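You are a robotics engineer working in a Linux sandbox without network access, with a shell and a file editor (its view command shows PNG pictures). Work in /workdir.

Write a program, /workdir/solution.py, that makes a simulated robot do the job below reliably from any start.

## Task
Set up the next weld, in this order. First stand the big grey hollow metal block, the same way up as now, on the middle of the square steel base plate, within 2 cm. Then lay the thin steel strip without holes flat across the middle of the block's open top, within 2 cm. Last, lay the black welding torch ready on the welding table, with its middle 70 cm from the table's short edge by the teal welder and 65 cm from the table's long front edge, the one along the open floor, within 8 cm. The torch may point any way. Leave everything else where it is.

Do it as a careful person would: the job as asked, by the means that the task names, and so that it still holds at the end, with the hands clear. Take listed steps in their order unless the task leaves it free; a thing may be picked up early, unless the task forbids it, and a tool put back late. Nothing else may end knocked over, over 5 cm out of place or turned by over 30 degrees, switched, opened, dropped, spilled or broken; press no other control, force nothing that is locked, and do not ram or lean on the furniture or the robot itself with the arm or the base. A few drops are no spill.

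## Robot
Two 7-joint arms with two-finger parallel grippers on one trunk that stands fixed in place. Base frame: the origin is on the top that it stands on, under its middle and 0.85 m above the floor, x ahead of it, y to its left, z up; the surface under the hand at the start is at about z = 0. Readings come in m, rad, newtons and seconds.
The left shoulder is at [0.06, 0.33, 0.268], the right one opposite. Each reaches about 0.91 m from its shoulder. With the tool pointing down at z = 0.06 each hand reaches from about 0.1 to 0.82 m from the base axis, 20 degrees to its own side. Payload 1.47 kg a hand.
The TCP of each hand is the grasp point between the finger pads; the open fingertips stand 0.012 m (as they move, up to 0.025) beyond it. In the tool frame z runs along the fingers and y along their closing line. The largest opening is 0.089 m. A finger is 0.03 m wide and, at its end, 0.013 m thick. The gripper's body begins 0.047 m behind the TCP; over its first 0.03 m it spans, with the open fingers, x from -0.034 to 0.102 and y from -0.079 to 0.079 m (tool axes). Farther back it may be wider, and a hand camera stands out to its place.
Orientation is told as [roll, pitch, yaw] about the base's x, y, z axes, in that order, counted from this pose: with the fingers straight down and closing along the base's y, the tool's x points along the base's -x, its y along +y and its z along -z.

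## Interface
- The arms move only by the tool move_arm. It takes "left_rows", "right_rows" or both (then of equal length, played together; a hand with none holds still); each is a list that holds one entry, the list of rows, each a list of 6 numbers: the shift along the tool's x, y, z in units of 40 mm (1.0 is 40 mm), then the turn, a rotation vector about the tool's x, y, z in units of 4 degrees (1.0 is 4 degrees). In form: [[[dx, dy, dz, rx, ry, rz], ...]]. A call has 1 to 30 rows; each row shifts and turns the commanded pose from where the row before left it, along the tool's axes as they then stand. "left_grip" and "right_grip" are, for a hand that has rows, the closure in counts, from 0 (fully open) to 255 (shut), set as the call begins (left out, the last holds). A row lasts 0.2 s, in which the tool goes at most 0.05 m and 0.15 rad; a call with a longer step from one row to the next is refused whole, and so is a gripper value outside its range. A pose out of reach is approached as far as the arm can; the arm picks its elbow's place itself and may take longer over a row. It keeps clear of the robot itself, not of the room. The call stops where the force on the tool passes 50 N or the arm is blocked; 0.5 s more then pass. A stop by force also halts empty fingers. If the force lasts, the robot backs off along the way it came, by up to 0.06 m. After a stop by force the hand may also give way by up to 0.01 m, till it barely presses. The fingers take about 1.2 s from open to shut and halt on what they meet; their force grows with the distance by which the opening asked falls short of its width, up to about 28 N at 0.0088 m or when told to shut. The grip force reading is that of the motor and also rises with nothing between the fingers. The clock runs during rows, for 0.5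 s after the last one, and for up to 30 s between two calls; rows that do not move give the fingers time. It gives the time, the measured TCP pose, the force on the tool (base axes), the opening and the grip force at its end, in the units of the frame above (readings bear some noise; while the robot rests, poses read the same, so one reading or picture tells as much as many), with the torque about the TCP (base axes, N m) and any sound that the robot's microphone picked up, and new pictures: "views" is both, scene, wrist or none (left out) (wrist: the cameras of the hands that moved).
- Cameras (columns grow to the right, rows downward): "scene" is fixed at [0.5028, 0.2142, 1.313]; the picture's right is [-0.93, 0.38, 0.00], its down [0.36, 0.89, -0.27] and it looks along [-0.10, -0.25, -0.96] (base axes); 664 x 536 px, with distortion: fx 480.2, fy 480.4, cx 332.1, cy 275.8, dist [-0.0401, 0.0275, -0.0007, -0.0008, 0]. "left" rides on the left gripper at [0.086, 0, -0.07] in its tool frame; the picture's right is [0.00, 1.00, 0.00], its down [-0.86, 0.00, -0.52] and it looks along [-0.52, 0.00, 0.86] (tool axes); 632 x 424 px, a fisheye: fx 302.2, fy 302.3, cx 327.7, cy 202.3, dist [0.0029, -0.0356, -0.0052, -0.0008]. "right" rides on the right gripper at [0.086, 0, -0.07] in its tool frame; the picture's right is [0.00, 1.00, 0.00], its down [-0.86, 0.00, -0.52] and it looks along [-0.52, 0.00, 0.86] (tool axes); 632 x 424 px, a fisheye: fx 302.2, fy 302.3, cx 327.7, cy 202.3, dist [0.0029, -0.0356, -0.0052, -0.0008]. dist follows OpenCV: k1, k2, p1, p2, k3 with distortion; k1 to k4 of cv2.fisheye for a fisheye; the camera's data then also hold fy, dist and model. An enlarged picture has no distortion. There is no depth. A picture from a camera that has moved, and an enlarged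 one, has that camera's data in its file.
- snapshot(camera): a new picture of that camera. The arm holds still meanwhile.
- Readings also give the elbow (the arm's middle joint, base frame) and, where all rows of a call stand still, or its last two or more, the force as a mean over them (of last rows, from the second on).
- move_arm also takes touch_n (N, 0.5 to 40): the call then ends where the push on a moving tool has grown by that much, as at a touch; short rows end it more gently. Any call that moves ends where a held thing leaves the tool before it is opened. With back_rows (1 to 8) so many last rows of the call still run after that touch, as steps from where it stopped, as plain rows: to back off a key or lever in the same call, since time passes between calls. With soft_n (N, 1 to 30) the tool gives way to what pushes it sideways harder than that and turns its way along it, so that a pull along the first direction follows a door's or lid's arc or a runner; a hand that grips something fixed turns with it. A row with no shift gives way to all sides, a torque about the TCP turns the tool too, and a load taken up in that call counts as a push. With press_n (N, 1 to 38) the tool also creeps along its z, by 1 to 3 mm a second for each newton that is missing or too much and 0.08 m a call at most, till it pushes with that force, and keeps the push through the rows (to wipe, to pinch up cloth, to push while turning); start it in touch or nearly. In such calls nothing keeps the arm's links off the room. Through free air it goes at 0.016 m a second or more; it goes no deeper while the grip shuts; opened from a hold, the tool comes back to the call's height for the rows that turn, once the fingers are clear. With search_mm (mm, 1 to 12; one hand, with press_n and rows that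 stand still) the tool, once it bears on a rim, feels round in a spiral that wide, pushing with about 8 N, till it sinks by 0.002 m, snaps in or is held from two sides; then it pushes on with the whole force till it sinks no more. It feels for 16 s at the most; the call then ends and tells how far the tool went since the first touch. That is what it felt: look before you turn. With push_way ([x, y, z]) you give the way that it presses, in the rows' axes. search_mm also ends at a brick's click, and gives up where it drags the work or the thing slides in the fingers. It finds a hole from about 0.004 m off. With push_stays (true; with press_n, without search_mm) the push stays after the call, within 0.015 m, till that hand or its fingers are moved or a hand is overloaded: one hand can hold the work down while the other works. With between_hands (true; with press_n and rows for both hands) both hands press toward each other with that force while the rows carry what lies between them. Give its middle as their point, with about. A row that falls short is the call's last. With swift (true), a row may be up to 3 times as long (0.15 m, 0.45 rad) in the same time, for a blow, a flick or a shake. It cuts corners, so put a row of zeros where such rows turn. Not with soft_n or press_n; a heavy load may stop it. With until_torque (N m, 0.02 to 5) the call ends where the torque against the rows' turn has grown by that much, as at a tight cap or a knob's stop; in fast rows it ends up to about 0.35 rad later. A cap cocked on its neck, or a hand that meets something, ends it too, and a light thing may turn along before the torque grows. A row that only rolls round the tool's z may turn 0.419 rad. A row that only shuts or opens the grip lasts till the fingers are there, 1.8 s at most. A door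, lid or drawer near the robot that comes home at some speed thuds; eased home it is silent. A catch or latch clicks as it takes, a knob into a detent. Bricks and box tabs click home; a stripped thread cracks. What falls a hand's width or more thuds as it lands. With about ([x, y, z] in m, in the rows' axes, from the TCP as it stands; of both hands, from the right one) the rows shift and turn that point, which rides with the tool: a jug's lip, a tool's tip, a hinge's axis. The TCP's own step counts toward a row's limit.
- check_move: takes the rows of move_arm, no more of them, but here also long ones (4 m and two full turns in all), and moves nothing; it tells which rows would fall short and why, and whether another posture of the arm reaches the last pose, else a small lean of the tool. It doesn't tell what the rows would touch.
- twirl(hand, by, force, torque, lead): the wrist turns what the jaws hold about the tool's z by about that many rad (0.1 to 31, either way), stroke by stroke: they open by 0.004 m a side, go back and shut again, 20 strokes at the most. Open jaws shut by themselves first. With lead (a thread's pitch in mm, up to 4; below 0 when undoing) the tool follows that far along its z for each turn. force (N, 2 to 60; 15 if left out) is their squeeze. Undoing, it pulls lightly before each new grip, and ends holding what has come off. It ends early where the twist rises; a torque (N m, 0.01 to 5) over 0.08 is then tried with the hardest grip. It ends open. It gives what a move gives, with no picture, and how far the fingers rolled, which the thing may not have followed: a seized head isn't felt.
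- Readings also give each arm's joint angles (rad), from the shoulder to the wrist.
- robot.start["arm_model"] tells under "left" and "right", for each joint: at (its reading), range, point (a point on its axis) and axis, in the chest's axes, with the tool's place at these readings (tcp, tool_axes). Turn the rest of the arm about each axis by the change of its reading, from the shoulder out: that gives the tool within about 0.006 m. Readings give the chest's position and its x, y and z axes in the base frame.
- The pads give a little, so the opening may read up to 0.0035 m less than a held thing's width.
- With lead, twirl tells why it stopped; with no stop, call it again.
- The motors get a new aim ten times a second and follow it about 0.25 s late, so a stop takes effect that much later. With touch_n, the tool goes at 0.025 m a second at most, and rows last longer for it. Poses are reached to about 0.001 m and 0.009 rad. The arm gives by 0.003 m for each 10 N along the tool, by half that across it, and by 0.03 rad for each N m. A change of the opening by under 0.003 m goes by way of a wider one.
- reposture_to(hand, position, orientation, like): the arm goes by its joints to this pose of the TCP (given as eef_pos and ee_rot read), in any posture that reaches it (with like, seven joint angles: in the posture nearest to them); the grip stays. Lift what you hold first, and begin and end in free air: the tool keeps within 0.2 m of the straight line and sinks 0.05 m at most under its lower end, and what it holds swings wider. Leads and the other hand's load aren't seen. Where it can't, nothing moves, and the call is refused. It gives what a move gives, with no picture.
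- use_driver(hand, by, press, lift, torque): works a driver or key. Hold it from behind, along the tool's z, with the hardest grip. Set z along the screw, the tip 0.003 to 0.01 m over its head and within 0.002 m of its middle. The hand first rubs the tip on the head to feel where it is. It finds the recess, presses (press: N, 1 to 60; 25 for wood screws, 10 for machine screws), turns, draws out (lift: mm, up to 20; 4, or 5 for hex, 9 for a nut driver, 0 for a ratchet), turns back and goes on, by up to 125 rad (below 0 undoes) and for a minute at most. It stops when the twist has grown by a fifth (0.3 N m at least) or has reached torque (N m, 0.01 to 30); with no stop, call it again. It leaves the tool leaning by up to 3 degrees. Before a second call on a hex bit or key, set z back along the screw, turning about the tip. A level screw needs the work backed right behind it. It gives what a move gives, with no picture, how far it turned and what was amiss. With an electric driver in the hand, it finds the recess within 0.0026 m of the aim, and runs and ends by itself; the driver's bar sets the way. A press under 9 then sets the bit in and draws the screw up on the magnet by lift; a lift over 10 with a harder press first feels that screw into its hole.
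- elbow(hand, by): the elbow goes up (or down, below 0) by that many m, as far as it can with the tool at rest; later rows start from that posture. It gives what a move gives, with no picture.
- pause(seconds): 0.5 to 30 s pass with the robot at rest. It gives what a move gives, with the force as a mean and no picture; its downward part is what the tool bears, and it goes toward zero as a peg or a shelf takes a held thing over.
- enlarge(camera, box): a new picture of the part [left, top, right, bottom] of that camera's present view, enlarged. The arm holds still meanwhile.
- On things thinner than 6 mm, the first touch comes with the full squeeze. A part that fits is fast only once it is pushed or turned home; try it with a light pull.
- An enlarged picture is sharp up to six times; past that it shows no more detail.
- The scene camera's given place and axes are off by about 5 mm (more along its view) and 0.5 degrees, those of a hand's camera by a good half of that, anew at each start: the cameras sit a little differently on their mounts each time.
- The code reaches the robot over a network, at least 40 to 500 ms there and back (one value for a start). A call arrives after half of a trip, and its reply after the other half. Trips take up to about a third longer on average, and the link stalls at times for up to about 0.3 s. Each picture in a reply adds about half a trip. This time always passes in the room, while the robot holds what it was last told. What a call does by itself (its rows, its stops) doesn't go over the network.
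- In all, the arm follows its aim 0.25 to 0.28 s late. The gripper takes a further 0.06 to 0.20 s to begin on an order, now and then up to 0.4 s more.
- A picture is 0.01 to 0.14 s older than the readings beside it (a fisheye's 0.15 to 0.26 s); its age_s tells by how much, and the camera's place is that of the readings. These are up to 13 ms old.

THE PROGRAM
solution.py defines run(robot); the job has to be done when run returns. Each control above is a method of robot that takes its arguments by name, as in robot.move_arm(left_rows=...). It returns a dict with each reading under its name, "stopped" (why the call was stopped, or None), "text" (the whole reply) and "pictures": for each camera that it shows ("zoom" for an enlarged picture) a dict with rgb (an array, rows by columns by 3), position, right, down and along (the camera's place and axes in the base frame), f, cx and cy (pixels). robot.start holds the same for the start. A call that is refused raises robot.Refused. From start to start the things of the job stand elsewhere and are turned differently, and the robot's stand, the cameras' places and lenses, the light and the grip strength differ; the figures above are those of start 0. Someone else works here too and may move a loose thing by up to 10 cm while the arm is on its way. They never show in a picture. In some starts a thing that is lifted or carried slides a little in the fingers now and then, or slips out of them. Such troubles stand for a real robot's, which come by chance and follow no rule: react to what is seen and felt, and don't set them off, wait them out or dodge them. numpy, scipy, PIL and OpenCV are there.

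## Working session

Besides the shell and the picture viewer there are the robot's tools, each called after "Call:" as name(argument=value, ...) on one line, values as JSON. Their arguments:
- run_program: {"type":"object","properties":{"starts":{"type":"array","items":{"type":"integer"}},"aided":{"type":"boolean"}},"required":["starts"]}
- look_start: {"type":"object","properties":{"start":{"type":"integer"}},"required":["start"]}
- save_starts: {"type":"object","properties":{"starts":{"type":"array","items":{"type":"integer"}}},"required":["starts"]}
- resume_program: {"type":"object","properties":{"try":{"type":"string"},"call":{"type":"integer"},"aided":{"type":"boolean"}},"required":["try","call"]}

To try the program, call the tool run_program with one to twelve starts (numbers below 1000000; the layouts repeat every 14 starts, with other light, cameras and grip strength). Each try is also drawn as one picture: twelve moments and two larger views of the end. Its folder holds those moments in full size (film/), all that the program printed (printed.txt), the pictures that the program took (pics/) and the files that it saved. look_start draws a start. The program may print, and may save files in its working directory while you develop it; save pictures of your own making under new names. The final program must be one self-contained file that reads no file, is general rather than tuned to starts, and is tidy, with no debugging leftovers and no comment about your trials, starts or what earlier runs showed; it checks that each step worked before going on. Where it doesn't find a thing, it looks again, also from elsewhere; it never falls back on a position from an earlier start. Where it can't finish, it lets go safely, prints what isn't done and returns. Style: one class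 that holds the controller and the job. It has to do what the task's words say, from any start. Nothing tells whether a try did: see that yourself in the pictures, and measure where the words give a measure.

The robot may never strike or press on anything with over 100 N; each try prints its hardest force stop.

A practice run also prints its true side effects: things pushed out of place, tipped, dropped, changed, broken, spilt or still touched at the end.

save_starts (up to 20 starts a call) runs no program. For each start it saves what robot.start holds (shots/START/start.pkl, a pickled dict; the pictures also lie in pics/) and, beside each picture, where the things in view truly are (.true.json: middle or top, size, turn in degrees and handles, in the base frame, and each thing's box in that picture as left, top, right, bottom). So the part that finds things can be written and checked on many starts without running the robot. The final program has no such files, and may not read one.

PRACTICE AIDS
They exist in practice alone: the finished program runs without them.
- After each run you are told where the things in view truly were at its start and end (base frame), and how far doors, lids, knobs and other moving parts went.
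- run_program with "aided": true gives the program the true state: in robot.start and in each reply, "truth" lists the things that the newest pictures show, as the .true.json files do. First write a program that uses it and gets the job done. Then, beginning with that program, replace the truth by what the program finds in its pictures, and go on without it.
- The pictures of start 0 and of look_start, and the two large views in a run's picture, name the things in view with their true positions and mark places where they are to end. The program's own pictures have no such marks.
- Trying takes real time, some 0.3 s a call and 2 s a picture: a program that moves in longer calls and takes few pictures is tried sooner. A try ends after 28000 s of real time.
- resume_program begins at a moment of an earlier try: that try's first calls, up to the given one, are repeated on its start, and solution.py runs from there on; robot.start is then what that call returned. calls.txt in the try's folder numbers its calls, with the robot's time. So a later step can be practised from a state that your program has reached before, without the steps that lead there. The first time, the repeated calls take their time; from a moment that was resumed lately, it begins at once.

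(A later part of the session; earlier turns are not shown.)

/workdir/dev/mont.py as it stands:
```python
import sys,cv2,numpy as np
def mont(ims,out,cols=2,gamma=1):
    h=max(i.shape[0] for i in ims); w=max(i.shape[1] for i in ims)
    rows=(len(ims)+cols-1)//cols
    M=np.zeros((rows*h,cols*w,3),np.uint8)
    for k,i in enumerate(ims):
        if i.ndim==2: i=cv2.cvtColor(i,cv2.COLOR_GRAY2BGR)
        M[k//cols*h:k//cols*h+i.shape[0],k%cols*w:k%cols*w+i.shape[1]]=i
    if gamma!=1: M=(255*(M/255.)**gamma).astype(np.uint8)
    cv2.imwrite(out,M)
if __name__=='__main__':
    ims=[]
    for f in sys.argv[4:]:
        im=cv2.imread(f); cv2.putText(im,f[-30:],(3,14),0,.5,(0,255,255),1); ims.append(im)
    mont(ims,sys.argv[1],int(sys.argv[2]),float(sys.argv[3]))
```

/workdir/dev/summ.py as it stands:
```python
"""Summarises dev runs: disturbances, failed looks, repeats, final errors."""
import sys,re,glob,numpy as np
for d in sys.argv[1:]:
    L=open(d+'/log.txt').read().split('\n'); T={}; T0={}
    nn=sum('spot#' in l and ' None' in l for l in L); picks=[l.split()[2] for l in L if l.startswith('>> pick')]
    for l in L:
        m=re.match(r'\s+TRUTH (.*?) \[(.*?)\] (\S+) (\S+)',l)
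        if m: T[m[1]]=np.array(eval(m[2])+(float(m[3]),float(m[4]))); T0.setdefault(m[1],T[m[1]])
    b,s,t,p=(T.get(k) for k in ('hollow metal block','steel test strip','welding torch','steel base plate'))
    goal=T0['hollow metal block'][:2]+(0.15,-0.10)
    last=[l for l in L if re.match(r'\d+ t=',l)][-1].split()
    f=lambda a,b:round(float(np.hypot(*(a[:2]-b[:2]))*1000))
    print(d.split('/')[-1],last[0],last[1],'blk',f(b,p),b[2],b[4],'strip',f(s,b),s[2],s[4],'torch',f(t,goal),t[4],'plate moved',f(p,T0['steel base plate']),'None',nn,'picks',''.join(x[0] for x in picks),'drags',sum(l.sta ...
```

Call:
run_program(starts=[14,15,16,17,18,19,20,21,22,23,24,25], aided=true)

```text
start 14: the program ran to its end; ended at 163 s after 83 calls; force stops 0; side effects: none; picture: runs/012_start14/film.png
truly, at the start (base frame, m): hollow metal block middle [0.42, 0.03, 0.048], turned -90.0 degrees; base plate top top [0.594, 0.292, 0.008], turned -90.0 degrees; steel test strip middle [0.203, 0.144, 0.003], turned -90.0 degrees; welding torch middle [0.549, -0.333, 0.027], turned -30.0 degrees; welding table tool side top [0.57, -0.39, 0.0], turned -90.0 degrees; gas nozzle middle [0.513, -0.128, 0.027], turned -30.0 degrees; torch trigger middle [0.439, -0.435, 0.053], slid to -0.0 (shut 0.0, open 0.003); steel base plate middle [0.594, 0.292, 0.004], turned -90.0 degrees; knurled fixture pin middle [0.55, 0.4, 0.009], turned -19.0 degrees
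truly, at the end (base frame, m): hollow metal block middle [0.593, 0.293, 0.056], turned -90.0 degrees; steel test strip middle [0.592, 0.293, 0.108], turned -90.0 degrees; welding torch middle [0.601, -0.09, 0.027], turned -28.0 degrees; welding table tool side top [0.57, -0.39, 0.0], turned -90.0 degrees; knurled fixture pin middle [0.55, 0.45, 0.009], turned -90.0 degrees; flat fixture stop middle [0.55, 0.427, 0.006], turned -90.0 degrees; knurled fixture pin middle [0.55, 0.4, 0.009], turned -19.0 degrees; knurled fixture pin middle [0.65, 0.45, 0.009], turned -53.0 degrees; flat fixture stop middle [0.65, 0.427, 0.006], turned -90.0 degrees; knurled fixture pin middle [0.65, 0.4, 0.009], turned 18.0 degrees
truly, parts that move: torch trigger slides from 0 (shut) to 3 (open) mm: -0 at the start, -0 to -0 on the way, -0 at the end; anti-spatter spray bottle trigger turns from 0 (shut) to 20 (open) degrees: -0 at the start, -0 to -0 on the way, -0 at the end
Done: stand the block on the base plate.
Done: lay the strip across the block.
Done: lay the torch ready.

start 15: the program ran to its end; ended at 148 s after 90 calls; force stops 0; side effects: none; picture: runs/012_start15/film.png
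truly, at the start (base frame, m): hollow metal block middle [0.37, 0.08, 0.048], turned -90.0 degrees; base plate top top [0.544, 0.342, 0.008], turned -90.0 degrees; steel test strip middle [0.29, 0.35, 0.003], turned -90.0 degrees; welding torch middle [0.499, -0.283, 0.027], turned -30.0 degrees; welding table tool side top [0.52, -0.34, 0.0], turned -90.0 degrees; steel base plate middle [0.544, 0.342, 0.004], turned -90.0 degrees; gas nozzle middle [0.463, -0.078, 0.027], turned -30.0 degrees; knurled fixture pin middle [0.5, 0.45, 0.009], turned -19.0 degrees; flat fixture stop middle [0.5, 0.477, 0.006], turned -90.0 degrees; knurled fixture pin middle [0.5, 0.5, 0.009], turned -90.0 degrees; knurled fixture pin middle [0.6, 0.45, 0.009], turned 18.0 degrees; knurled fixture pin middle [0.65, 0.3, 0.009], turned 55.0 degrees; knurled fixture pin middle [0.65, 0.35, 0.009], turned -16.0 degrees; flat fixture stop middle [0.65, 0.327, 0.006], turned -90.0 degrees; flat fixture stop middle [0.6, 0.477, 0.006], turned -90.0 degrees; knurled fixture pin middle [0.6, 0.5, 0.009], turned -53.0 degrees
truly, at the end (base frame, m): hollow metal block middle [0.547, 0.341, 0.056], turned -90.0 degrees; steel test strip middle [0.547, 0.342, 0.108], turned -90.0 degrees; welding torch middle [0.558, -0.044, 0.027], turned -26.0 degrees; welding table tool side top [0.52, -0.34, 0.0], turned -90.0 degrees; knurled fixture pin middle [0.5, 0.5, 0.009], turned -90.0 degrees; knurled fixture pin middle [0.5, 0.45, 0.009], turned -19.0 degrees; flat fixture stop middle [0.5, 0.477, 0.006], turned -90.0 degrees; knurled fixture pin middle [0.6, 0.5, 0.009], turned -53.0 degrees; knurled fixture pin middle [0.6, 0.45, 0.009], turned 18.0 degrees; steel base plate middle [0.544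, 0.342, 0.004], turned -90.0 degrees; flat fixture stop middle [0.6, 0.477, 0.006], turned -90.0 degrees
truly, parts that move: torch trigger slides from 0 (shut) to 3 (open) mm: -0 at the start, -0 to -0 on the way, -0 at the end; anti-spatter spray bottle trigger turns from 0 (shut) to 20 (open) degrees: -0 at the start, -0 to -0 on the way, -0 at the end
Done: stand the block on the base plate.
Done: lay the strip across the block.
Done: lay the torch ready.

start 16: the program ran to its end; ended at 157 s after 84 calls; force stops 0; side effects: none; picture: runs/012_start16/film.png
truly, at the start (base frame, m): hollow metal block middle [0.42, 0.03, 0.048], turned -90.0 degrees; base plate top top [0.594, 0.292, 0.008], turned -90.0 degrees; steel test strip middle [0.215, 0.105, 0.003], turned -90.0 degrees; welding torch middle [0.549, -0.333, 0.027], turned -30.0 degrees; welding table tool side top [0.57, -0.39, 0.0], turned -90.0 degrees; gas nozzle middle [0.513, -0.128, 0.027], turned -30.0 degrees; steel base plate middle [0.594, 0.292, 0.004], turned -90.0 degrees; knurled fixture pin middle [0.55, 0.4, 0.009], turned -19.0 degrees; knurled fixture pin middle [0.7, 0.25, 0.009], turned 55.0 degrees; flat fixture stop middle [0.55, 0.427, 0.006], turned -90.0 degrees; flat fixture stop middle [0.7, 0.277, 0.006], turned -90.0 degrees; torch trigger middle [0.439, -0.435, 0.053], slid to -0.0 (shut 0.0, open 0.003); knurled fixture pin middle [0.7, 0.3, 0.009], turned -16.0 degrees; knurled fixture pin middle [0.55, 0.45, 0.009], turned -90.0 degrees; knurled fixture pin middle [0.65, 0.4, 0.009], turned 18.0 degrees; flat fixture stop middle [0.65, 0.427, 0.006], turned -90.0 degrees
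truly, at the end (base frame, m): hollow metal block middle [0.593, 0.291, 0.056], turned -90.0 degrees; steel test strip middle [0.591, 0.292, 0.108], turned -90.0 degrees; welding torch middle [0.592, -0.089, 0.027], turned -25.0 degrees; welding table tool side top [0.57, -0.39, 0.0], turned -90.0 degrees; knurled fixture pin middle [0.55, 0.45, 0.009], turned -90.0 degrees; flat fixture stop middle [0.55, 0.427, 0.006], turned -90.0 degrees; knurled fixture pin middle [0.55, 0.4, 0.009], turned -19.0 degrees; knurled fixture pin middle [0.65, 0.45, 0.009], turned -53.0 degrees; flat fixture stop middle [0.65, 0.427, 0.006], turned -90.0 degrees; knurled fixture pin middle [0.65, 0.4, 0.009], turned 18.0 degrees
truly, parts that move: torch trigger slides from 0 (shut) to 3 (open) mm: -0 at the start, -0 to -0 on the way, -0 at the end; anti-spatter spray bottle trigger turns from 0 (shut) to 20 (open) degrees: -0 at the start, -0 to -0 on the way, -0 at the end
Done: stand the block on the base plate.
Done: lay the strip across the block.
Done: lay the torch ready.

start 17: the program ran to its end; ended at 162 s after 93 calls; force stops 0; side effects: none; picture: runs/012_start17/film.png
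truly, at the start (base frame, m): hollow metal block middle [0.37, 0.08, 0.048], turned -90.0 degrees; base plate top top [0.544, 0.342, 0.008], turned -90.0 degrees; steel test strip middle [0.26, 0.078, 0.003], turned -90.0 degrees; welding torch middle [0.499, -0.283, 0.027], turned -30.0 degrees; welding table tool side top [0.52, -0.34, 0.0], turned -90.0 degrees; gas nozzle middle [0.463, -0.078, 0.027], turned -30.0 degrees; steel base plate middle [0.544, 0.342, 0.004], turned -90.0 degrees; knurled fixture pin middle [0.5, 0.45, 0.009], turned -19.0 degrees; knurled fixture pin middle [0.65, 0.3, 0.009], turned 55.0 degrees; flat fixture stop middle [0.5, 0.478, 0.006], turned -90.0 degrees; knurled fixture pin middle [0.65, 0.35, 0.009], turned -16.0 degrees; flat fixture stop middle [0.65, 0.328, 0.006], turned -90.0 degrees; knurled fixture pin middle [0.5, 0.5, 0.009], turned -90.0 degrees; knurled fixture pin middle [0.6, 0.45, 0.009], turned 18.0 degrees; torch trigger middle [0.389, -0.385, 0.053], slid to -0.0 (shut 0.0, open 0.003); flat fixture stop middle [0.6, 0.478, 0.006], turned -90.0 degrees
truly, at the end (base frame, m): hollow metal block middle [0.546, 0.344, 0.056], turned -90.0 degrees; steel test strip middle [0.545, 0.345, 0.108], turned -90.0 degrees; welding torch middle [0.552, -0.038, 0.027], turned -26.0 degrees; welding table tool side top [0.52, -0.34, 0.0], turned -90.0 degrees; knurled fixture pin middle [0.5, 0.5, 0.009], turned -90.0 degrees; knurled fixture pin middle [0.5, 0.45, 0.009], turned -19.0 degrees; flat fixture stop middle [0.5, 0.478, 0.006], turned -90.0 degrees; knurled fixture pin middle [0.6, 0.5, 0.009], turned -53.0 degrees; knurled fixture pin middle [0.6, 0.45, 0.009], turned 18.0 degrees; steel base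 plate middle [0.544, 0.342, 0.004], turned -90.0 degrees; flat fixture stop middle [0.6, 0.478, 0.006], turned -90.0 degrees
truly, parts that move: torch trigger slides from 0 (shut) to 3 (open) mm: -0 at the start, -0 to -0 on the way, -0 at the end; anti-spatter spray bottle trigger turns from 0 (shut) to 20 (open) degrees: -0 at the start, -0 to -0 on the way, -0 at the end
Done: stand the block on the base plate.
Done: lay the strip across the block.
Done: lay the torch ready.

start 18: the program ran to its end; ended at 174 s after 94 calls; force stops 0; side effects: none; picture: runs/012_start18/film.png
truly, at the start (base frame, m): hollow metal block middle [0.37, 0.08, 0.048], turned -90.0 degrees; base plate top top [0.544, 0.342, 0.008], turned -90.0 degrees; steel test strip middle [0.206, 0.219, 0.003], turned -90.0 degrees; welding torch middle [0.499, -0.283, 0.027], turned -30.0 degrees; welding table tool side top [0.52, -0.34, 0.0], turned -90.0 degrees; gas nozzle middle [0.463, -0.078, 0.027], turned -30.0 degrees; steel base plate middle [0.544, 0.342, 0.004], turned -90.0 degrees; torch trigger middle [0.389, -0.385, 0.053], slid to -0.0 (shut 0.0, open 0.003); knurled fixture pin middle [0.65, 0.3, 0.009], turned 55.0 degrees; knurled fixture pin middle [0.5, 0.45, 0.009], turned -19.0 degrees; flat fixture stop middle [0.65, 0.328, 0.006], turned -90.0 degrees; knurled fixture pin middle [0.65, 0.35, 0.009], turned -16.0 degrees; flat fixture stop middle [0.5, 0.478, 0.006], turned -90.0 degrees; knurled fixture pin middle [0.6, 0.45, 0.009], turned 18.0 degrees; knurled fixture pin middle [0.5, 0.5, 0.009], turned -90.0 degrees; flat fixture stop middle [0.6, 0.478, 0.006], turned -90.0 degrees
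truly, at the end (base frame, m): hollow metal block middle [0.543, 0.342, 0.056], turned -90.0 degrees; steel test strip middle [0.544, 0.342, 0.108], turned -90.0 degrees; welding torch middle [0.553, -0.047, 0.027], turned -27.0 degrees; welding table tool side top [0.52, -0.34, 0.0], turned -90.0 degrees; knurled fixture pin middle [0.5, 0.5, 0.009], turned -90.0 degrees; knurled fixture pin middle [0.5, 0.45, 0.009], turned -19.0 degrees; flat fixture stop middle [0.5, 0.478, 0.006], turned -90.0 degrees; knurled fixture pin middle [0.6, 0.5, 0.009], turned -53.0 degrees; knurled fixture pin middle [0.6, 0.45, 0.009], turned 18.0 degrees; steel base plate middle [0.544, 0.342, 0.004], turned -90.0 degrees; flat fixture stop middle [0.6, 0.478, 0.006], turned -90.0 degrees
truly, parts that move: torch trigger slides from 0 (shut) to 3 (open) mm: -0 at the start, -0 to -0 on the way, -0 at the end; anti-spatter spray bottle trigger turns from 0 (shut) to 20 (open) degrees: -0 at the start, -0 to -0 on the way, -0 at the end
Done: stand the block on the base plate.
Done: lay the strip across the block.
Done: lay the torch ready.

start 19: the program ran to its end; ended at 148 s after 83 calls; force stops 0; side effects: none; picture: runs/012_start19/film.png
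truly, at the start (base frame, m): hollow metal block middle [0.37, 0.03, 0.048], turned -90.0 degrees; base plate top top [0.544, 0.292, 0.008], turned -90.0 degrees; steel test strip middle [0.175, 0.139, 0.003], turned -90.0 degrees; welding torch middle [0.499, -0.333, 0.027], turned -30.0 degrees; welding table tool side top [0.52, -0.39, 0.0], turned -90.0 degrees; gas nozzle middle [0.463, -0.128, 0.027], turned -30.0 degrees; torch trigger middle [0.389, -0.435, 0.053], slid to -0.0 (shut 0.0, open 0.003); steel base plate middle [0.544, 0.292, 0.004], turned -90.0 degrees; knurled fixture pin middle [0.5, 0.4, 0.009], turned -19.0 degrees; knurled fixture pin middle [0.65, 0.25, 0.009], turned 55.0 degrees; flat fixture stop middle [0.65, 0.277, 0.006], turned -90.0 degrees; flat fixture stop middle [0.5, 0.427, 0.006], turned -90.0 degrees; knurled fixture pin middle [0.65, 0.3, 0.009], turned -16.0 degrees; anti-spatter spray bottle trigger middle [0.834, -0.311, 0.18], turned to -0.0 degrees (shut 0.0, open 20.0)
truly, at the end (base frame, m): hollow metal block middle [0.544, 0.292, 0.056], turned -90.0 degrees; steel test strip middle [0.543, 0.291, 0.108], turned -90.0 degrees; welding torch middle [0.558, -0.089, 0.027], turned -27.0 degrees; welding table tool side top [0.52, -0.39, 0.0], turned -90.0 degrees; knurled fixture pin middle [0.5, 0.45, 0.009], turned -90.0 degrees; flat fixture stop middle [0.5, 0.427, 0.006], turned -90.0 degrees; knurled fixture pin middle [0.5, 0.4, 0.009], turned -19.0 degrees; knurled fixture pin middle [0.6, 0.45, 0.009], turned -53.0 degrees; flat fixture stop middle [0.6, 0.427, 0.006], turned -90.0 degrees; knurled fixture pin middle [0.6, 0.4, 0.009], turned 18.0 degrees; steel base plate middle [0.544, 0.292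, 0.004], turned -90.0 degrees
truly, parts that move: torch trigger slides from 0 (shut) to 3 (open) mm: -0 at the start, -0 to -0 on the way, -0 at the end; anti-spatter spray bottle trigger turns from 0 (shut) to 20 (open) degrees: -0 at the start, -0 to -0 on the way, -0 at the end
Done: stand the block on the base plate.
Done: lay the strip across the block.
Done: lay the torch ready.

start 20: the program ran to its end; ended at 205 s after 94 calls; force stops 0; side effects: none; picture: runs/012_start20/film.png
truly, at the start (base frame, m): hollow metal block middle [0.37, 0.13, 0.048], turned -90.0 degrees; base plate top top [0.544, 0.392, 0.008], turned -90.0 degrees; steel test strip middle [0.288, 0.371, 0.003], turned -90.0 degrees; welding torch middle [0.499, -0.233, 0.027], turned -30.0 degrees; welding table tool side top [0.52, -0.29, 0.0], turned -90.0 degrees; gas nozzle middle [0.463, -0.028, 0.027], turned -30.0 degrees; steel base plate middle [0.544, 0.392, 0.004], turned -90.0 degrees; torch trigger middle [0.389, -0.335, 0.053], slid to -0.0 (shut 0.0, open 0.003); knurled fixture pin middle [0.5, 0.5, 0.009], turned -19.0 degrees; flat fixture stop middle [0.5, 0.528, 0.006], turned -90.0 degrees; knurled fixture pin middle [0.65, 0.35, 0.009], turned 55.0 degrees; knurled fixture pin middle [0.5, 0.55, 0.009], turned -90.0 degrees; knurled fixture pin middle [0.65, 0.4, 0.009], turned -16.0 degrees; flat fixture stop middle [0.65, 0.378, 0.006], turned -90.0 degrees
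truly, at the end (base frame, m): hollow metal block middle [0.546, 0.394, 0.056], turned -90.0 degrees; steel test strip middle [0.547, 0.395, 0.108], turned -89.0 degrees; welding torch middle [0.554, 0.01, 0.027], turned -28.0 degrees; welding table tool side top [0.52, -0.29, 0.0], turned -90.0 degrees; knurled fixture pin middle [0.5, 0.5, 0.009], turned -19.0 degrees; knurled fixture pin middle [0.5, 0.55, 0.009], turned -90.0 degrees; flat fixture stop middle [0.5, 0.528, 0.006], turned -90.0 degrees; steel base plate middle [0.544, 0.392, 0.004], turned -90.0 degrees; knurled fixture pin middle [0.6, 0.5, 0.009], turned 18.0 degrees; knurled fixture pin middle [0.6, 0.55, 0.009], turned -53.0 degrees; flat fixture stop middle [0.6, 0.528, 0.006], turned -90.0 degrees; voltage dial middle [0.388, -0.915, 0.075], turned to 80.0 degrees (shut 0.0, open 240.0); gas nozzle middle [0.51, 0.213, 0.027], turned -28.0 degrees; knurled fixture pin middle [0.65, 0.4, 0.009], turned -16.0 degrees
truly, parts that move: torch trigger slides from 0 (shut) to 3 (open) mm: -0 at the start, -0 to -0 on the way, -0 at the end; voltage dial turns from 0 (shut) to 240 (open) degrees: 80 at the start, 80 to 80 on the way, 80 at the end; anti-spatter spray bottle trigger turns from 0 (shut) to 20 (open) degrees: -0 at the start, -0 to -0 on the way, -0 at the end
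Done: stand the block on the base plate.
Done: lay the strip across the block.
Done: lay the torch ready.

start 21: the program ran to its end; ended at 195 s after 114 calls; force stops 0; side effects: none; picture: runs/012_start21/film.png
truly, at the start (base frame, m): hollow metal block middle [0.42, 0.13, 0.048], turned -90.0 degrees; base plate top top [0.594, 0.392, 0.008], turned -90.0 degrees; steel test strip middle [0.323, 0.451, 0.003], turned -90.0 degrees; welding torch middle [0.549, -0.233, 0.027], turned -30.0 degrees; welding table tool side top [0.57, -0.29, 0.0], turned -90.0 degrees; gas nozzle middle [0.513, -0.028, 0.027], turned -30.0 degrees; torch trigger middle [0.439, -0.335, 0.053], slid to -0.0 (shut 0.0, open 0.003); knurled fixture pin middle [0.55, 0.5, 0.009], turned -19.0 degrees; steel base plate middle [0.594, 0.392, 0.004], turned -90.0 degrees; flat fixture stop middle [0.55, 0.528, 0.006], turned -90.0 degrees; knurled fixture pin middle [0.55, 0.55, 0.009], turned -90.0 degrees; knurled fixture pin middle [0.65, 0.5, 0.009], turned 18.0 degrees; flat fixture stop middle [0.65, 0.528, 0.006], turned -90.0 degrees; knurled fixture pin middle [0.7, 0.4, 0.009], turned -16.0 degrees; knurled fixture pin middle [0.7, 0.35, 0.009], turned 55.0 degrees; knurled fixture pin middle [0.65, 0.55, 0.009], turned -53.0 degrees
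truly, at the end (base frame, m): hollow metal block middle [0.595, 0.394, 0.056], turned -90.0 degrees; steel test strip middle [0.597, 0.392, 0.108], turned -91.0 degrees; welding torch middle [0.606, 0.011, 0.027], turned -28.0 degrees; welding table tool side top [0.57, -0.29, 0.0], turned -90.0 degrees; knurled fixture pin middle [0.55, 0.5, 0.009], turned -19.0 degrees; knurled fixture pin middle [0.55, 0.55, 0.009], turned -90.0 degrees; flat fixture stop middle [0.55, 0.528, 0.006], turned -90.0 degrees; steel base plate middle [0.594, 0.392, 0.004], turned -90.0 degrees; knurled fixture pin middle [0.65, 0.5, 0.009], turned 18.0 degrees; knurled fixture pin middle [0.65, 0.55, 0.009], turned -53.0 degrees; flat fixture stop middle [0.65, 0.528, 0.006], turned -90.0 degrees; voltage dial middle [0.438, -0.915, 0.075], turned to 80.0 degrees (shut 0.0, open 240.0)
truly, parts that move: torch trigger slides from 0 (shut) to 3 (open) mm: -0 at the start, -0 to -0 on the way, -0 at the end; voltage dial turns from 0 (shut) to 240 (open) degrees: 80 at the start, 80 to 80 on the way, 80 at the end; anti-spatter spray bottle trigger turns from 0 (shut) to 20 (open) degrees: -0 at the start, -0 to -0 on the way, -0 at the end
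Done: stand the block on the base plate.
Done: lay the strip across the block.
Done: lay the torch ready.

start 22: the program ran to its end; ended at 135 s after 63 calls; force stops 0; side effects: none; picture: runs/012_start22/film.png
truly, at the start (base frame, m): hollow metal block middle [0.37, 0.03, 0.048], turned -90.0 degrees; base plate top top [0.544, 0.292, 0.008], turned -90.0 degrees; steel test strip middle [0.178, 0.027, 0.003], turned -90.0 degrees; welding torch middle [0.499, -0.333, 0.027], turned -30.0 degrees; welding table tool side top [0.52, -0.39, 0.0], turned -90.0 degrees; gas nozzle middle [0.463, -0.128, 0.027], turned -30.0 degrees; steel base plate middle [0.544, 0.292, 0.004], turned -90.0 degrees; torch trigger middle [0.389, -0.435, 0.053], slid to -0.0 (shut 0.0, open 0.003); knurled fixture pin middle [0.5, 0.4, 0.009], turned -19.0 degrees; knurled fixture pin middle [0.65, 0.25, 0.009], turned 55.0 degrees; flat fixture stop middle [0.5, 0.427, 0.006], turned -90.0 degrees; flat fixture stop middle [0.65, 0.277, 0.006], turned -90.0 degrees; knurled fixture pin middle [0.65, 0.3, 0.009], turned -16.0 degrees; knurled fixture pin middle [0.5, 0.45, 0.009], turned -90.0 degrees; knurled fixture pin middle [0.6, 0.4, 0.009], turned 18.0 degrees; flat fixture stop middle [0.6, 0.427, 0.006], turned -90.0 degrees
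truly, at the end (base frame, m): hollow metal block middle [0.545, 0.293, 0.056], turned -90.0 degrees; steel test strip middle [0.546, 0.297, 0.108], turned -90.0 degrees; welding torch middle [0.499, -0.333, 0.027], turned -30.0 degrees; welding table tool side top [0.52, -0.39, 0.0], turned -90.0 degrees; knurled fixture pin middle [0.5, 0.45, 0.009], turned -90.0 degrees; flat fixture stop middle [0.5, 0.427, 0.006], turned -90.0 degrees; knurled fixture pin middle [0.5, 0.4, 0.009], turned -19.0 degrees; torch trigger middle [0.389, -0.435, 0.053], slid to -0.0 (shut 0.0, open 0.003); knurled fixture pin middle [0.6, 0.45, 0.009], turned -53.0 degrees; flat fixture stop middle [0.6, 0.427, 0.006], turned -90.0 degrees; knurled fixture pin middle [0.6, 0.4, 0.009], turned 18.0 degrees; steel base plate middle [0.544, 0.292, 0.004], turned -90.0 degrees
truly, parts that move: torch trigger slides from 0 (shut) to 3 (open) mm: -0 at the start, -0 to -0 on the way, -0 at the end
Done: stand the block on the base plate.
Done: lay the strip across the block.
Not done: lay the torch ready (the table's edges are not to be made out).

start 23: the program ran to its end; ended at 291 s after 163 calls; force stops 0; side effects: strip was dropped, not set down; strip doesn't lie flat; picture: runs/012_start23/film.png
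truly, at the start (base frame, m): hollow metal block middle [0.37, 0.13, 0.048], turned -90.0 degrees; base plate top top [0.544, 0.392, 0.008], turned -90.0 degrees; steel test strip middle [0.2, 0.084, 0.003], turned -90.0 degrees; welding torch middle [0.499, -0.233, 0.027], turned -30.0 degrees; welding table tool side top [0.52, -0.29, 0.0], turned -90.0 degrees; gas nozzle middle [0.463, -0.028, 0.027], turned -30.0 degrees; steel base plate middle [0.544, 0.392, 0.004], turned -90.0 degrees; knurled fixture pin middle [0.5, 0.5, 0.009], turned -19.0 degrees; knurled fixture pin middle [0.65, 0.35, 0.009], turned 55.0 degrees; torch trigger middle [0.389, -0.335, 0.053], slid to -0.0 (shut 0.0, open 0.003); flat fixture stop middle [0.65, 0.377, 0.006], turned -90.0 degrees; knurled fixture pin middle [0.65, 0.4, 0.009], turned -16.0 degrees; flat fixture stop middle [0.5, 0.527, 0.006], turned -90.0 degrees; knurled fixture pin middle [0.5, 0.55, 0.009], turned -90.0 degrees; knurled fixture pin middle [0.6, 0.5, 0.009], turned 18.0 degrees; flat fixture stop middle [0.6, 0.527, 0.006], turned -90.0 degrees
truly, at the end (base frame, m): hollow metal block middle [0.545, 0.39, 0.056], turned -90.0 degrees; steel test strip middle [0.452, 0.346, 0.009], turned -80.0 degrees; welding torch middle [0.499, -0.233, 0.027], turned -30.0 degrees; welding table tool side top [0.52, -0.29, 0.0], turned -90.0 degrees; steel base plate middle [0.545, 0.393, 0.004], turned -90.0 degrees; knurled fixture pin middle [0.5, 0.5, 0.009], turned -19.0 degrees; flat fixture stop middle [0.5, 0.528, 0.006], turned -90.0 degrees; knurled fixture pin middle [0.5, 0.55, 0.009], turned -90.0 degrees; gas nozzle middle [0.463, -0.028, 0.027], turned -30.0 degrees; knurled fixture pin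 middle [0.65, 0.35, 0.009], turned 55.0 degrees; flat fixture stop middle [0.65, 0.377, 0.006], turned -90.0 degrees; knurled fixture pin middle [0.65, 0.4, 0.009], turned -16.0 degrees; knurled fixture pin middle [0.6, 0.5, 0.009], turned 18.0 degrees; flat fixture stop middle [0.6, 0.528, 0.006], turned -90.0 degrees; knurled fixture pin middle [0.6, 0.55, 0.009], turned -53.0 degrees; voltage dial middle [0.388, -0.915, 0.075], turned to 80.0 degrees (shut 0.0, open 240.0)
truly, parts that move: torch trigger slides from 0 (shut) to 3 (open) mm: -0 at the start, -0 to -0 on the way, -0 at the end; voltage dial turns from 0 (shut) to 240 (open) degrees: 80 at the start, 80 to 80 on the way, 80 at the end
Done: stand the block on the base plate.
Not done: lay the strip across the block; lay the torch ready (the strip does not get onto the middle of the block).

start 24: the program ran to its end; ended at 241 s after 122 calls; force stops 0; side effects: none; picture: runs/012_start24/film.png
truly, at the start (base frame, m): hollow metal block middle [0.37, 0.08, 0.048], turned -90.0 degrees; base plate top top [0.544, 0.342, 0.008], turned -90.0 degrees; steel test strip middle [0.199, 0.331, 0.003], turned -90.0 degrees; welding torch middle [0.499, -0.283, 0.027], turned -30.0 degrees; welding table tool side top [0.52, -0.34, 0.0], turned -90.0 degrees; gas nozzle middle [0.463, -0.078, 0.027], turned -30.0 degrees; steel base plate middle [0.544, 0.342, 0.004], turned -90.0 degrees; torch trigger middle [0.389, -0.385, 0.053], slid to -0.0 (shut 0.0, open 0.003); knurled fixture pin middle [0.5, 0.45, 0.009], turned -19.0 degrees; knurled fixture pin middle [0.65, 0.3, 0.009], turned 55.0 degrees; flat fixture stop middle [0.5, 0.478, 0.006], turned -90.0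 degrees; flat fixture stop middle [0.65, 0.328, 0.006], turned -90.0 degrees; knurled fixture pin middle [0.65, 0.35, 0.009], turned -16.0 degrees; knurled fixture pin middle [0.5, 0.5, 0.009], turned -90.0 degrees; knurled fixture pin middle [0.6, 0.45, 0.009], turned 18.0 degrees; flat fixture stop middle [0.6, 0.478, 0.006], turned -90.0 degrees
truly, at the end (base frame, m): hollow metal block middle [0.545, 0.343, 0.056], turned -90.0 degrees; steel test strip middle [0.545, 0.343, 0.108], turned -90.0 degrees; welding torch middle [0.553, -0.043, 0.027], turned -25.0 degrees; welding table tool side top [0.52, -0.34, 0.0], turned -90.0 degrees; knurled fixture pin middle [0.5, 0.5, 0.009], turned -90.0 degrees; knurled fixture pin middle [0.5, 0.45, 0.009], turned -19.0 degrees; flat fixture stop middle [0.5, 0.478, 0.006], turned -90.0 degrees; knurled fixture pin middle [0.6, 0.5, 0.009], turned -53.0 degrees; knurled fixture pin middle [0.6, 0.45, 0.009], turned 18.0 degrees; flat fixture stop middle [0.6, 0.478, 0.006], turned -90.0 degrees; steel base plate middle [0.544, 0.342, 0.004], turned -90.0 degrees
truly, parts that move: torch trigger slides from 0 (shut) to 3 (open) mm: -0 at the start, -0 to -0 on the way, -0 at the end; anti-spatter spray bottle trigger turns from 0 (shut) to 20 (open) degrees: -0 at the start, -0 to -0 on the way, -0 at the end
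Done: stand the block on the base plate.
Done: lay the strip across the block.
Done: lay the torch ready.

start 25: the program ran to its end; ended at 177 s after 94 calls; force stops 0; side effects: none; picture: runs/012_start25/film.png
truly, at the start (base frame, m): hollow metal block middle [0.37, 0.08, 0.048], turned -90.0 degrees; base plate top top [0.544, 0.342, 0.008], turned -90.0 degrees; steel test strip middle [0.224, 0.355, 0.003], turned -90.0 degrees; welding torch middle [0.499, -0.283, 0.027], turned -30.0 degrees; welding table tool side top [0.52, -0.34, 0.0], turned -90.0 degrees; gas nozzle middle [0.463, -0.078, 0.027], turned -30.0 degrees; torch trigger middle [0.389, -0.385, 0.053], slid to -0.0 (shut 0.0, open 0.003); steel base plate middle [0.544, 0.342, 0.004], turned -90.0 degrees; knurled fixture pin middle [0.5, 0.45, 0.009], turned -19.0 degrees; flat fixture stop middle [0.5, 0.477, 0.006], turned -90.0 degrees; knurled fixture pin middle [0.5, 0.5, 0.009], turned -90.0 degrees; knurled fixture pin middle [0.65, 0.3, 0.009], turned 55.0 degrees; knurled fixture pin middle [0.6, 0.45, 0.009], turned 18.0 degrees; knurled fixture pin middle [0.65, 0.35, 0.009], turned -16.0 degrees; flat fixture stop middle [0.65, 0.327, 0.006], turned -90.0 degrees; anti-spatter spray bottle trigger middle [0.834, -0.261, 0.18], turned to -0.0 degrees (shut 0.0, open 20.0)
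truly, at the end (base frame, m): hollow metal block middle [0.544, 0.342, 0.056], turned -90.0 degrees; steel test strip middle [0.544, 0.344, 0.108], turned -90.0 degrees; welding torch middle [0.558, -0.044, 0.027], turned -26.0 degrees; welding table tool side top [0.52, -0.34, 0.0], turned -90.0 degrees; knurled fixture pin middle [0.5, 0.5, 0.009], turned -90.0 degrees; knurled fixture pin middle [0.5, 0.45, 0.009], turned -19.0 degrees; flat fixture stop middle [0.5, 0.477, 0.006], turned -90.0 degrees; knurled fixture pin middle [0.6, 0.5, 0.009], turned -53.0 degrees; knurled fixture pin middle [0.6, 0.45, 0.009], turned 18.0 degrees; steel base plate middle [0.544, 0.342, 0.004], turned -90.0 degrees; flat fixture stop middle [0.6, 0.477, 0.006], turned -90.0 degrees
truly, parts that move: torch trigger slides from 0 (shut) to 3 (open) mm: -0 at the start, -0 to -0 on the way, -0 at the end; anti-spatter spray bottle trigger turns from 0 (shut) to 20 (open) degrees: -0 at the start, -0 to -0 on the way, -0 at the end
Done: stand the block on the base plate.
Done: lay the strip across the block.
Done: lay the torch ready.
```

```bash
cd /workdir; python dev/summ.py runs/012_*; awk '/>> pick strip/{f=1} f' runs/012_start23/log.txt | cut -c1-175 | sed 's/ q \[.*\] / /' | head -75
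```

```text
012_start14 83 t=162.7 blk 1 0.056 0.0 strip 1 0.108 0.0 torch 37 90.0 plate moved 0 None 0 picks bst drags 0 3
012_start15 90 t=148.4 blk 3 0.056 0.0 strip 1 0.108 0.0 torch 45 90.0 plate moved 0 None 1 picks bsst drags 0 3
012_start16 84 t=156.4 blk 1 0.056 0.0 strip 2 0.108 0.0 torch 29 90.0 plate moved 0 None 0 picks bst drags 0 3
012_start17 93 t=162.2 blk 3 0.056 0.0 strip 1 0.108 0.0 torch 37 90.0 plate moved 0 None 1 picks bst drags 0 3
012_start18 94 t=174.3 blk 1 0.056 0.0 strip 1 0.108 0.0 torch 43 90.0 plate moved 0 None 0 picks bst drags 1 3
012_start19 83 t=147.4 blk 0 0.056 0.0 strip 1 0.108 0.0 torch 42 90.0 plate moved 0 None 0 picks bst drags 0 3
012_start20 94 t=204.9 blk 3 0.056 0.0 strip 1 0.108 0.0 torch 39 90.0 plate moved 0 None 1 picks bst drags 0 3
012_start21 114 t=195.2 blk 2 0.056 0.0 strip 3 0.108 0.0 torch 41 90.0 plate moved 0 None 2 picks bssst drags 1 3
012_start22 63 t=134.8 blk 1 0.056 0.0 strip 4 0.108 0.0 torch 264 90.0 plate moved 0 None 0 picks bs drags 0 2
012_start23 163 t=290.9 blk 3 0.056 0.0 strip 103 0.009 170.0 torch 264 90.0 plate moved 1 None 7 picks bbbbs drags 7 1
012_start24 122 t=240.9 blk 1 0.056 0.0 strip 0 0.108 0.0 torch 40 90.0 plate moved 0 None 1 picks bsssst drags 1 3
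012_start25 94 t=177.1 blk 0 0.056 0.0 strip 2 0.108 0.0 torch 45 90.0 plate moved 0 None 0 picks bst drags 1 3
>> pick strip
80 t=142.6 l 1 {'left_grip': 70} [0.2019, 0.0807, 0.1792] [ 0.   0.  89.7] F [0.05, 0.09, -0.01] T [-0.02, 0.03, 0.02] w 0.0648 
81 t=144.5 l 6  [0.2004, 0.0843, 0.0511] [ 0.   0.  89.6] F [0.0, -0.4, -0.39] T [0.01, -0.03, 0.02] w 0.0648 
   spot#28 strip [ 0.1987  0.0846  0.0052 89.9     0.      0.    ] err [-1.3  0.6] 0.3s
83 t=147.7 l 9 {'touch_n': 3} [0.1994, 0.0842, 0.0201] [ 0.   0.  89.6] F [0.0, -0.5, 0.5] T [0.01, -0.02, -0.01] w 0.0648 stopped in ro
84 t=149.1 l 3  [0.1989, 0.085, 0.023] [ 0.   0.  89.7] F [0.03, -0.05, -0.23] T [-0.01, -0.01, -0.03] w 0.0648 
85 t=150.9 l 1 {'left_grip': 255} [0.199, 0.0849, 0.0231] [ 0.   0.1 90.1] F [0.04, 0.1, 0.56] T [0.13, 0.11, 0.01] w 0.0501 
      TRUTH steel test strip [0.199, 0.084, 0.003] -90.0 0
86 t=153.8 l 11  [0.1993, 0.0853, 0.1528] [ 0.   0.  90.1] F [0.09, 0.16, -2.49] T [0.01, 0.03, 0.03] w 0.0501 
      TRUTH steel test strip [0.199, 0.084, 0.133] -90.0 0
87 t=158.3 l 21  [0.5118, 0.3648, 0.1548] [ 0.1  0.1 89.7] F [1.1, 0.5, -0.2] T [-0.06, -0.01, -0.01] w 0.0101 stopped in row 19 (left h
      TRUTH steel test strip [0.45, 0.345, 0.009] -79.0 171
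>> let_go left 70
88 t=160.2 l 1 {'left_grip': 70} [0.5117, 0.3632, 0.155] [ 0.   0.1 89.6] F [-0.08, 0.08, 0.06] T [-0.01, -0.03, -0.01] w 0.0641 
89 t=161.7 l 4  [0.5118, 0.3635, 0.2038] [ 0.   0.1 89.6] F [-0.4, -0.09, 0.75] T [0.0, -0.01, -0.01] w 0.0641 
>> find left strip
90 t=163.0 l 3  [0.5124, 0.3643, 0.1795] [ 0.1  0.1 89.6] F [0.3, -0.17, -0.24] T [-0.01, -0.01, -0.01] w 0.0641 
   spot#29 strip [  0.4483   0.3454   0.0099 100.6      1.3    -11.1   ] err [-1.7  0.4] 0.5s
92 t=165.3 l 4  [0.4476, 0.3446, 0.1803] [ -0.1   0.1 100.7] F [-0.71, -0.47, 0.06] T [-0.01, 0.0, 0.01] w 0.0641 
   spot#30 strip [  0.4485   0.3462   0.0076 100.8     -0.     -10.3   ] err [-1.5  1.2] 0.5s
>> drag_strip [ 0.5435  0.3898  0.1047 -0.0073  0.      0.    ] 0.21
94 t=168.3 l 7  [0.3525, 0.3011, 0.2102] [-25.9   0.2 114.4] F [-0.59, -0.34, -0.36] T [-0.01, 0.03, -0.02] w 0.0641 
95 t=170.6 l 7  [0.4152, 0.3314, 0.0659] [-26.1   0.  114.8] F [0.07, 0.17, 0.06] T [0.0, -0.02, -0.04] w 0.0641 
   spot#31 strip [  0.4486   0.3459   0.0113 100.6      2.      -9.5   ] err [-1.4  0.9] 0.6s
97 t=173.4 l 1 {'left_grip': 255} [0.4151, 0.3315, 0.0659] [-26.1   0.  114.8] F [-0.1, 0.06, 0.05] T [0.0, 0.0, 0.0] w 0.0 
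98 t=176.5 l 13 {'touch_n': 4} [0.4283, 0.338, 0.0333] [-26.1   0.  114.8] F [0.3, -0.6, -0.2] T [-0.01, -0.02, -0.01] w 0.0 stopped in 
      TRUTH steel test strip [0.452, 0.346, 0.009] -79.0 166
99 t=178.2 l 14 {'press_n': 10} [0.4104, 0.3293, 0.0272] [-26.1   0.  114.8] F [-0.6, -0.6, 0.6] T [-0.03, -0.03, 0.02] w 0.0 stopped in
      TRUTH steel test strip [0.452, 0.346, 0.009] -79.0 170
100 t=180.8 l 6  [0.3493, 0.3013, 0.1618] [-26.1   0.  114.9] F [-0.55, -0.07, 0.76] T [0.0, 0.05, 0.02] w 0.0 
101 t=183.0 l 1 {'left_grip': 0} [0.3494, 0.3012, 0.1617] [-26.1   0.  114.8] F [-0.01, 0.01, 0.06] T [0.02, 0.02, -0.01] w 0.0888 
>> find left strip
102 t=185.1 l 7  [0.3532, 0.3023, 0.1805] [ -0.4   0.2 100.8] F [0.21, 0.44, 0.03] T [-0.01, -0.01, -0.02] w 0.0888 
   spot#32 strip [  0.4481   0.3434   0.0164  99.7      4.1    -10.5   ] err [-3.9 -2.6] 0.5s
104 t=187.6 l 5  [0.4487, 0.344, 0.1785] [ 0.  -0.2 99.8] F [0.63, 0.57, -0.08] T [0.01, 0.0, 0.0] w 0.0888 
   spot#33 strip [  0.4496   0.3465   0.0066 100.7     -0.5    -10.4   ] err [-2.4  0.5] 0.3s
>> drag_strip [ 0.5435  0.3898  0.1047 -0.0073  0.      0.    ] 0.21
106 t=190.3 l 7  [0.3521, 0.3017, 0.208] [-25.9  -0.2 114.4] F [-0.32, -0.29, -0.1] T [-0.04, -0.02, 0.01] w 0.0888 
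107 t=192.2 l 6  [0.4154, 0.3294, 0.0663] [-26.1   0.  114.8] F [1.23, 0.34, -0.96] T [0.05, -0.01, -0.01] w 0.0888 
   spot#34 strip None 0.9s
109 t=195.4 l 6  [0.3554, 0.3027, 0.2012] [-26.2   0.  114.8] F [-0.62, -0.41, 0.72] T [0.01, 0.0, -0.02] w 0.0888 
110 t=196.3 l 1 {'left_grip': 0} [0.3554, 0.3026, 0.2012] [-26.1   0.1 114.8] F [0.1, -0.04, 0.02] T [0.0, 0.02, 0.0] w 0.0888 
>> find left strip
111 t=198.4 l 7  [0.4496, 0.3479, 0.1782] [  0.1   0.1 100.6] F [0.44, -0.19, 0.05] T [-0.02, 0.04, -0.01] w 0.0888 
   spot#35 strip [  0.4499   0.3462   0.0084 100.8      0.     -11.3   ] err [-2.1  0.2] 0.4s
>> drag_strip [ 0.5435  0.3898  0.1047 -0.0073  0.      0.    ] 0.21
113 t=201.3 l 7  [0.3533, 0.3013, 0.211] [-25.7   0.1 115.1] F [-0.34, -0.68, -0.23] T [-0.01, -0.01, 0.0] w 0.0888 
114 t=203.4 l 7  [0.4159, 0.3318, 0.0676] [-26.   -0.1 115.1] F [0.9, 0.3, -0.93] T [0.0, -0.01, 0.0] w 0.0888 
   spot#36 strip None 1.0s
116 t=206.7 l 6  [0.3566, 0.3041, 0.1996] [-26.   -0.1 115.1] F [-0.73, 0.02, 0.53] T [-0.02, -0.02, -0.01] w 0.0888 
117 t=207.6 l 1 {'left_grip': 0} [0.3567, 0.304, 0.1996] [-26.   -0.1 115.1] F [0.15, 0.01, -0.18] T [0.03, 0.0, 0.02] w 0.0888 
>> find left strip
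118 t=209.8 l 7  [0.4514, 0.3446, 0.1803] [ -0.2   0.3 100.7] F [0.51, -0.28, 0.29] T [-0.01, 0.03, -0.03] w 0.0888 
   spot#37 strip [  0.4498   0.3464   0.007  100.8     -0.4    -10.5   ] err [-2.2  0.4] 0.5s
>> drag_strip [ 0.5435  0.3898  0.1047 -0.0073  0.      0.    ] 0.21
120 t=212.7 l 7  [0.3537, 0.3015, 0.2108] [-26.   -0.1 114.5] F [-0.44, 0.01, 0.21] T [0.02, 0.0, 0.02] w 0.0888 
121 t=214.8 l 7  [0.4159, 0.3312, 0.0645] [-25.8   0.2 114.9] F [0.84, 0.04, -0.64] T [-0.01, 0.02, -0.02] w 0.0888 
   spot#38 strip None 1.0s
123 t=218.1 l 6  [0.3564, 0.3031, 0.2003] [-25.8   0.2 114.9] F [-0.73, -0.26, 0.46] T [-0.03, -0.01, -0.02] w 0.0888 
124 t=219.0 l 1 {'left_grip': 0} [0.3564, 0.3031, 0.2002] [-25.8   0.2 114.9] F [-0.33, -0.03, -0.16] T [-0.03, 0.0, -0.03] w 0.0888 
>> find left strip
125 t=221.1 l 7  [0.4495, 0.3454, 0.1791] [ -0.1  -0.1 100.5] F [0.25, -0.04, 0.04] T [0.03, -0.03, 0.0] w 0.0888 
   spot#39 strip [  0.45     0.3463   0.0072 100.7     -0.4    -11.    ] err [-2.   0.3] 0.6s
>> drag_strip [ 0.5435  0.3898  0.1047 -0.0073  0.      0.    ] 0.21
127 t=224.1 l 7  [0.3522, 0.3024, 0.2093] [-26.2   0.1 115.1] F [-0.49, -0.2, -0.12] T [-0.03, 0.0, 0.02] w 0.0888 
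128 t=226.2 l 7  [0.4199, 0.3312, 0.0652] [-26.1   0.1 115.1] F [0.42, -0.08, -0.82] T [-0.02, -0.03, -0.01] w 0.0888 
   spot#40 strip [  0.4501   0.3464   0.011  100.5      1.9     -9.8   ] err [-1.9  0.4] 0.5s
130 t=229.2 l 1 {'left_grip': 255} [0.4201, 0.3311, 0.065] [-26.1  -0.2 114.9] F [0.01, -0.1, 0.15] T [0.0, -0.01, 0.02] w 0.0001 
131 t=232.1 l 12 {'touch_n': 4} [0.4318, 0.3369, 0.0337] [-26.   -0.2 114.8] F [-1.3, -0.6, 1.3] T [0.0, 0.03, -0.01] w 0.0001 stopped i
      TRUTH steel test strip [0.452, 0.345, 0.009] -79.0 165
132 t=235.6 l 14 {'press_n': 10} [0.3384, 0.2926, 0.0251] [-26.8   0.  115.1] F [4.4, 2.2, 8.3] T [0.02, -0.16, 0.02] w 0.0001 
      TRUTH steel test strip [0.452, 0.346, 0.009] -79.0 170
133 t=236.8 l 6  [0.314, 0.2834, 0.0673] [-26.1  -0.2 114.9] F [-1.0, -0.2, -0.6] T [-0.02, 0.02, 0.01] w 0.0001 
134 t=238.9 l 1 {'left_grip': 0} [0.3142, 0.2834, 0.0673] [-26.1  -0.2 114.9] F [-0.05, 0.14, -0.02] T [-0.02, 0.03, 0.01] w 0.0889 
>> find left strip
```

```bash
cd /workdir; tail -14 runs/012_start22/log.txt | cut -c1-120; ls runs/012_start22/pics/*right.png; python dev/mont.py v/a.png 2 0.7 $(ls runs/012_start22/pics/*right.png | tail -4)
```

```text
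>> find left strip
51 t=112.4 l 4  [0.546, 0.2911, 0.2412] [ 0.2  0.1 90.5] F [-0.12, -0.18, 0.67] T [0.02, 0.0, -0.01] w 0.0677 q [ 0.1  0
   spot#15 strip [ 0.5458  0.2948  0.1106 90.4     0.      0.    ] err [-0.2 -2.2] 0.3s
53 t=116.2 l 10  [0.3396, 0.5001, 0.3194] [  0.    0.1 119.9] F [-0.62, 0.21, -0.34] T [-0.01, -0.03, 0.0] w 0.0677 q [-
54 t=117.8 r 3  [0.22, -0.62, 0.3203] [   0.1    0.2 -134.9] F [-0.09, -0.13, -0.09] T [0.01, 0.0, -0.02] w 0.0889 q [-1
   recognise_corner None
56 t=120.9 r 6  [0.2802, -0.5491, 0.3191] [   0.     0.  -110.2] F [0.16, 0.39, -0.07] T [0.03, 0.0, 0.0] w 0.0889 q [-0
   recognise_corner None
58 t=125.2 r 12  [0.301, -0.6203, 0.3203] [  -0.2   -0.2 -169.9] F [-0.25, -0.21, -0.41] T [-0.05, 0.01, -0.01] w 0.0889
   recognise_corner [-0.1246 -0.7721  0.0005 -0.0032  0.      0.    ]
60 t=129.8 r 14  [0.3605, -0.4808, 0.3193] [   0.    -0.3 -100.1] F [-0.16, 0.15, -0.02] T [0.02, 0.0, -0.02] w 0.0889 q
   recognise_corner None
62 t=132.3 l 3  [0.3396, 0.5002, 0.3194] [  0.    0.1 119.9] F [-0.04, 0.01, 0.14] T [0.01, 0.02, 0.0] w 0.0677 q [-0.2 
63 t=134.8 r 8  [0.2203, -0.6206, 0.3204] [   0.     0.1 -135.1] F [0.11, -0.01, -0.16] T [-0.01, -0.04, 0.02] w 0.0889 
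runs/012_start22/pics/000_right.png
runs/012_start22/pics/072_right.png
runs/012_start22/pics/074_right.png
runs/012_start22/pics/077_right.png
runs/012_start22/pics/079_right.png
```

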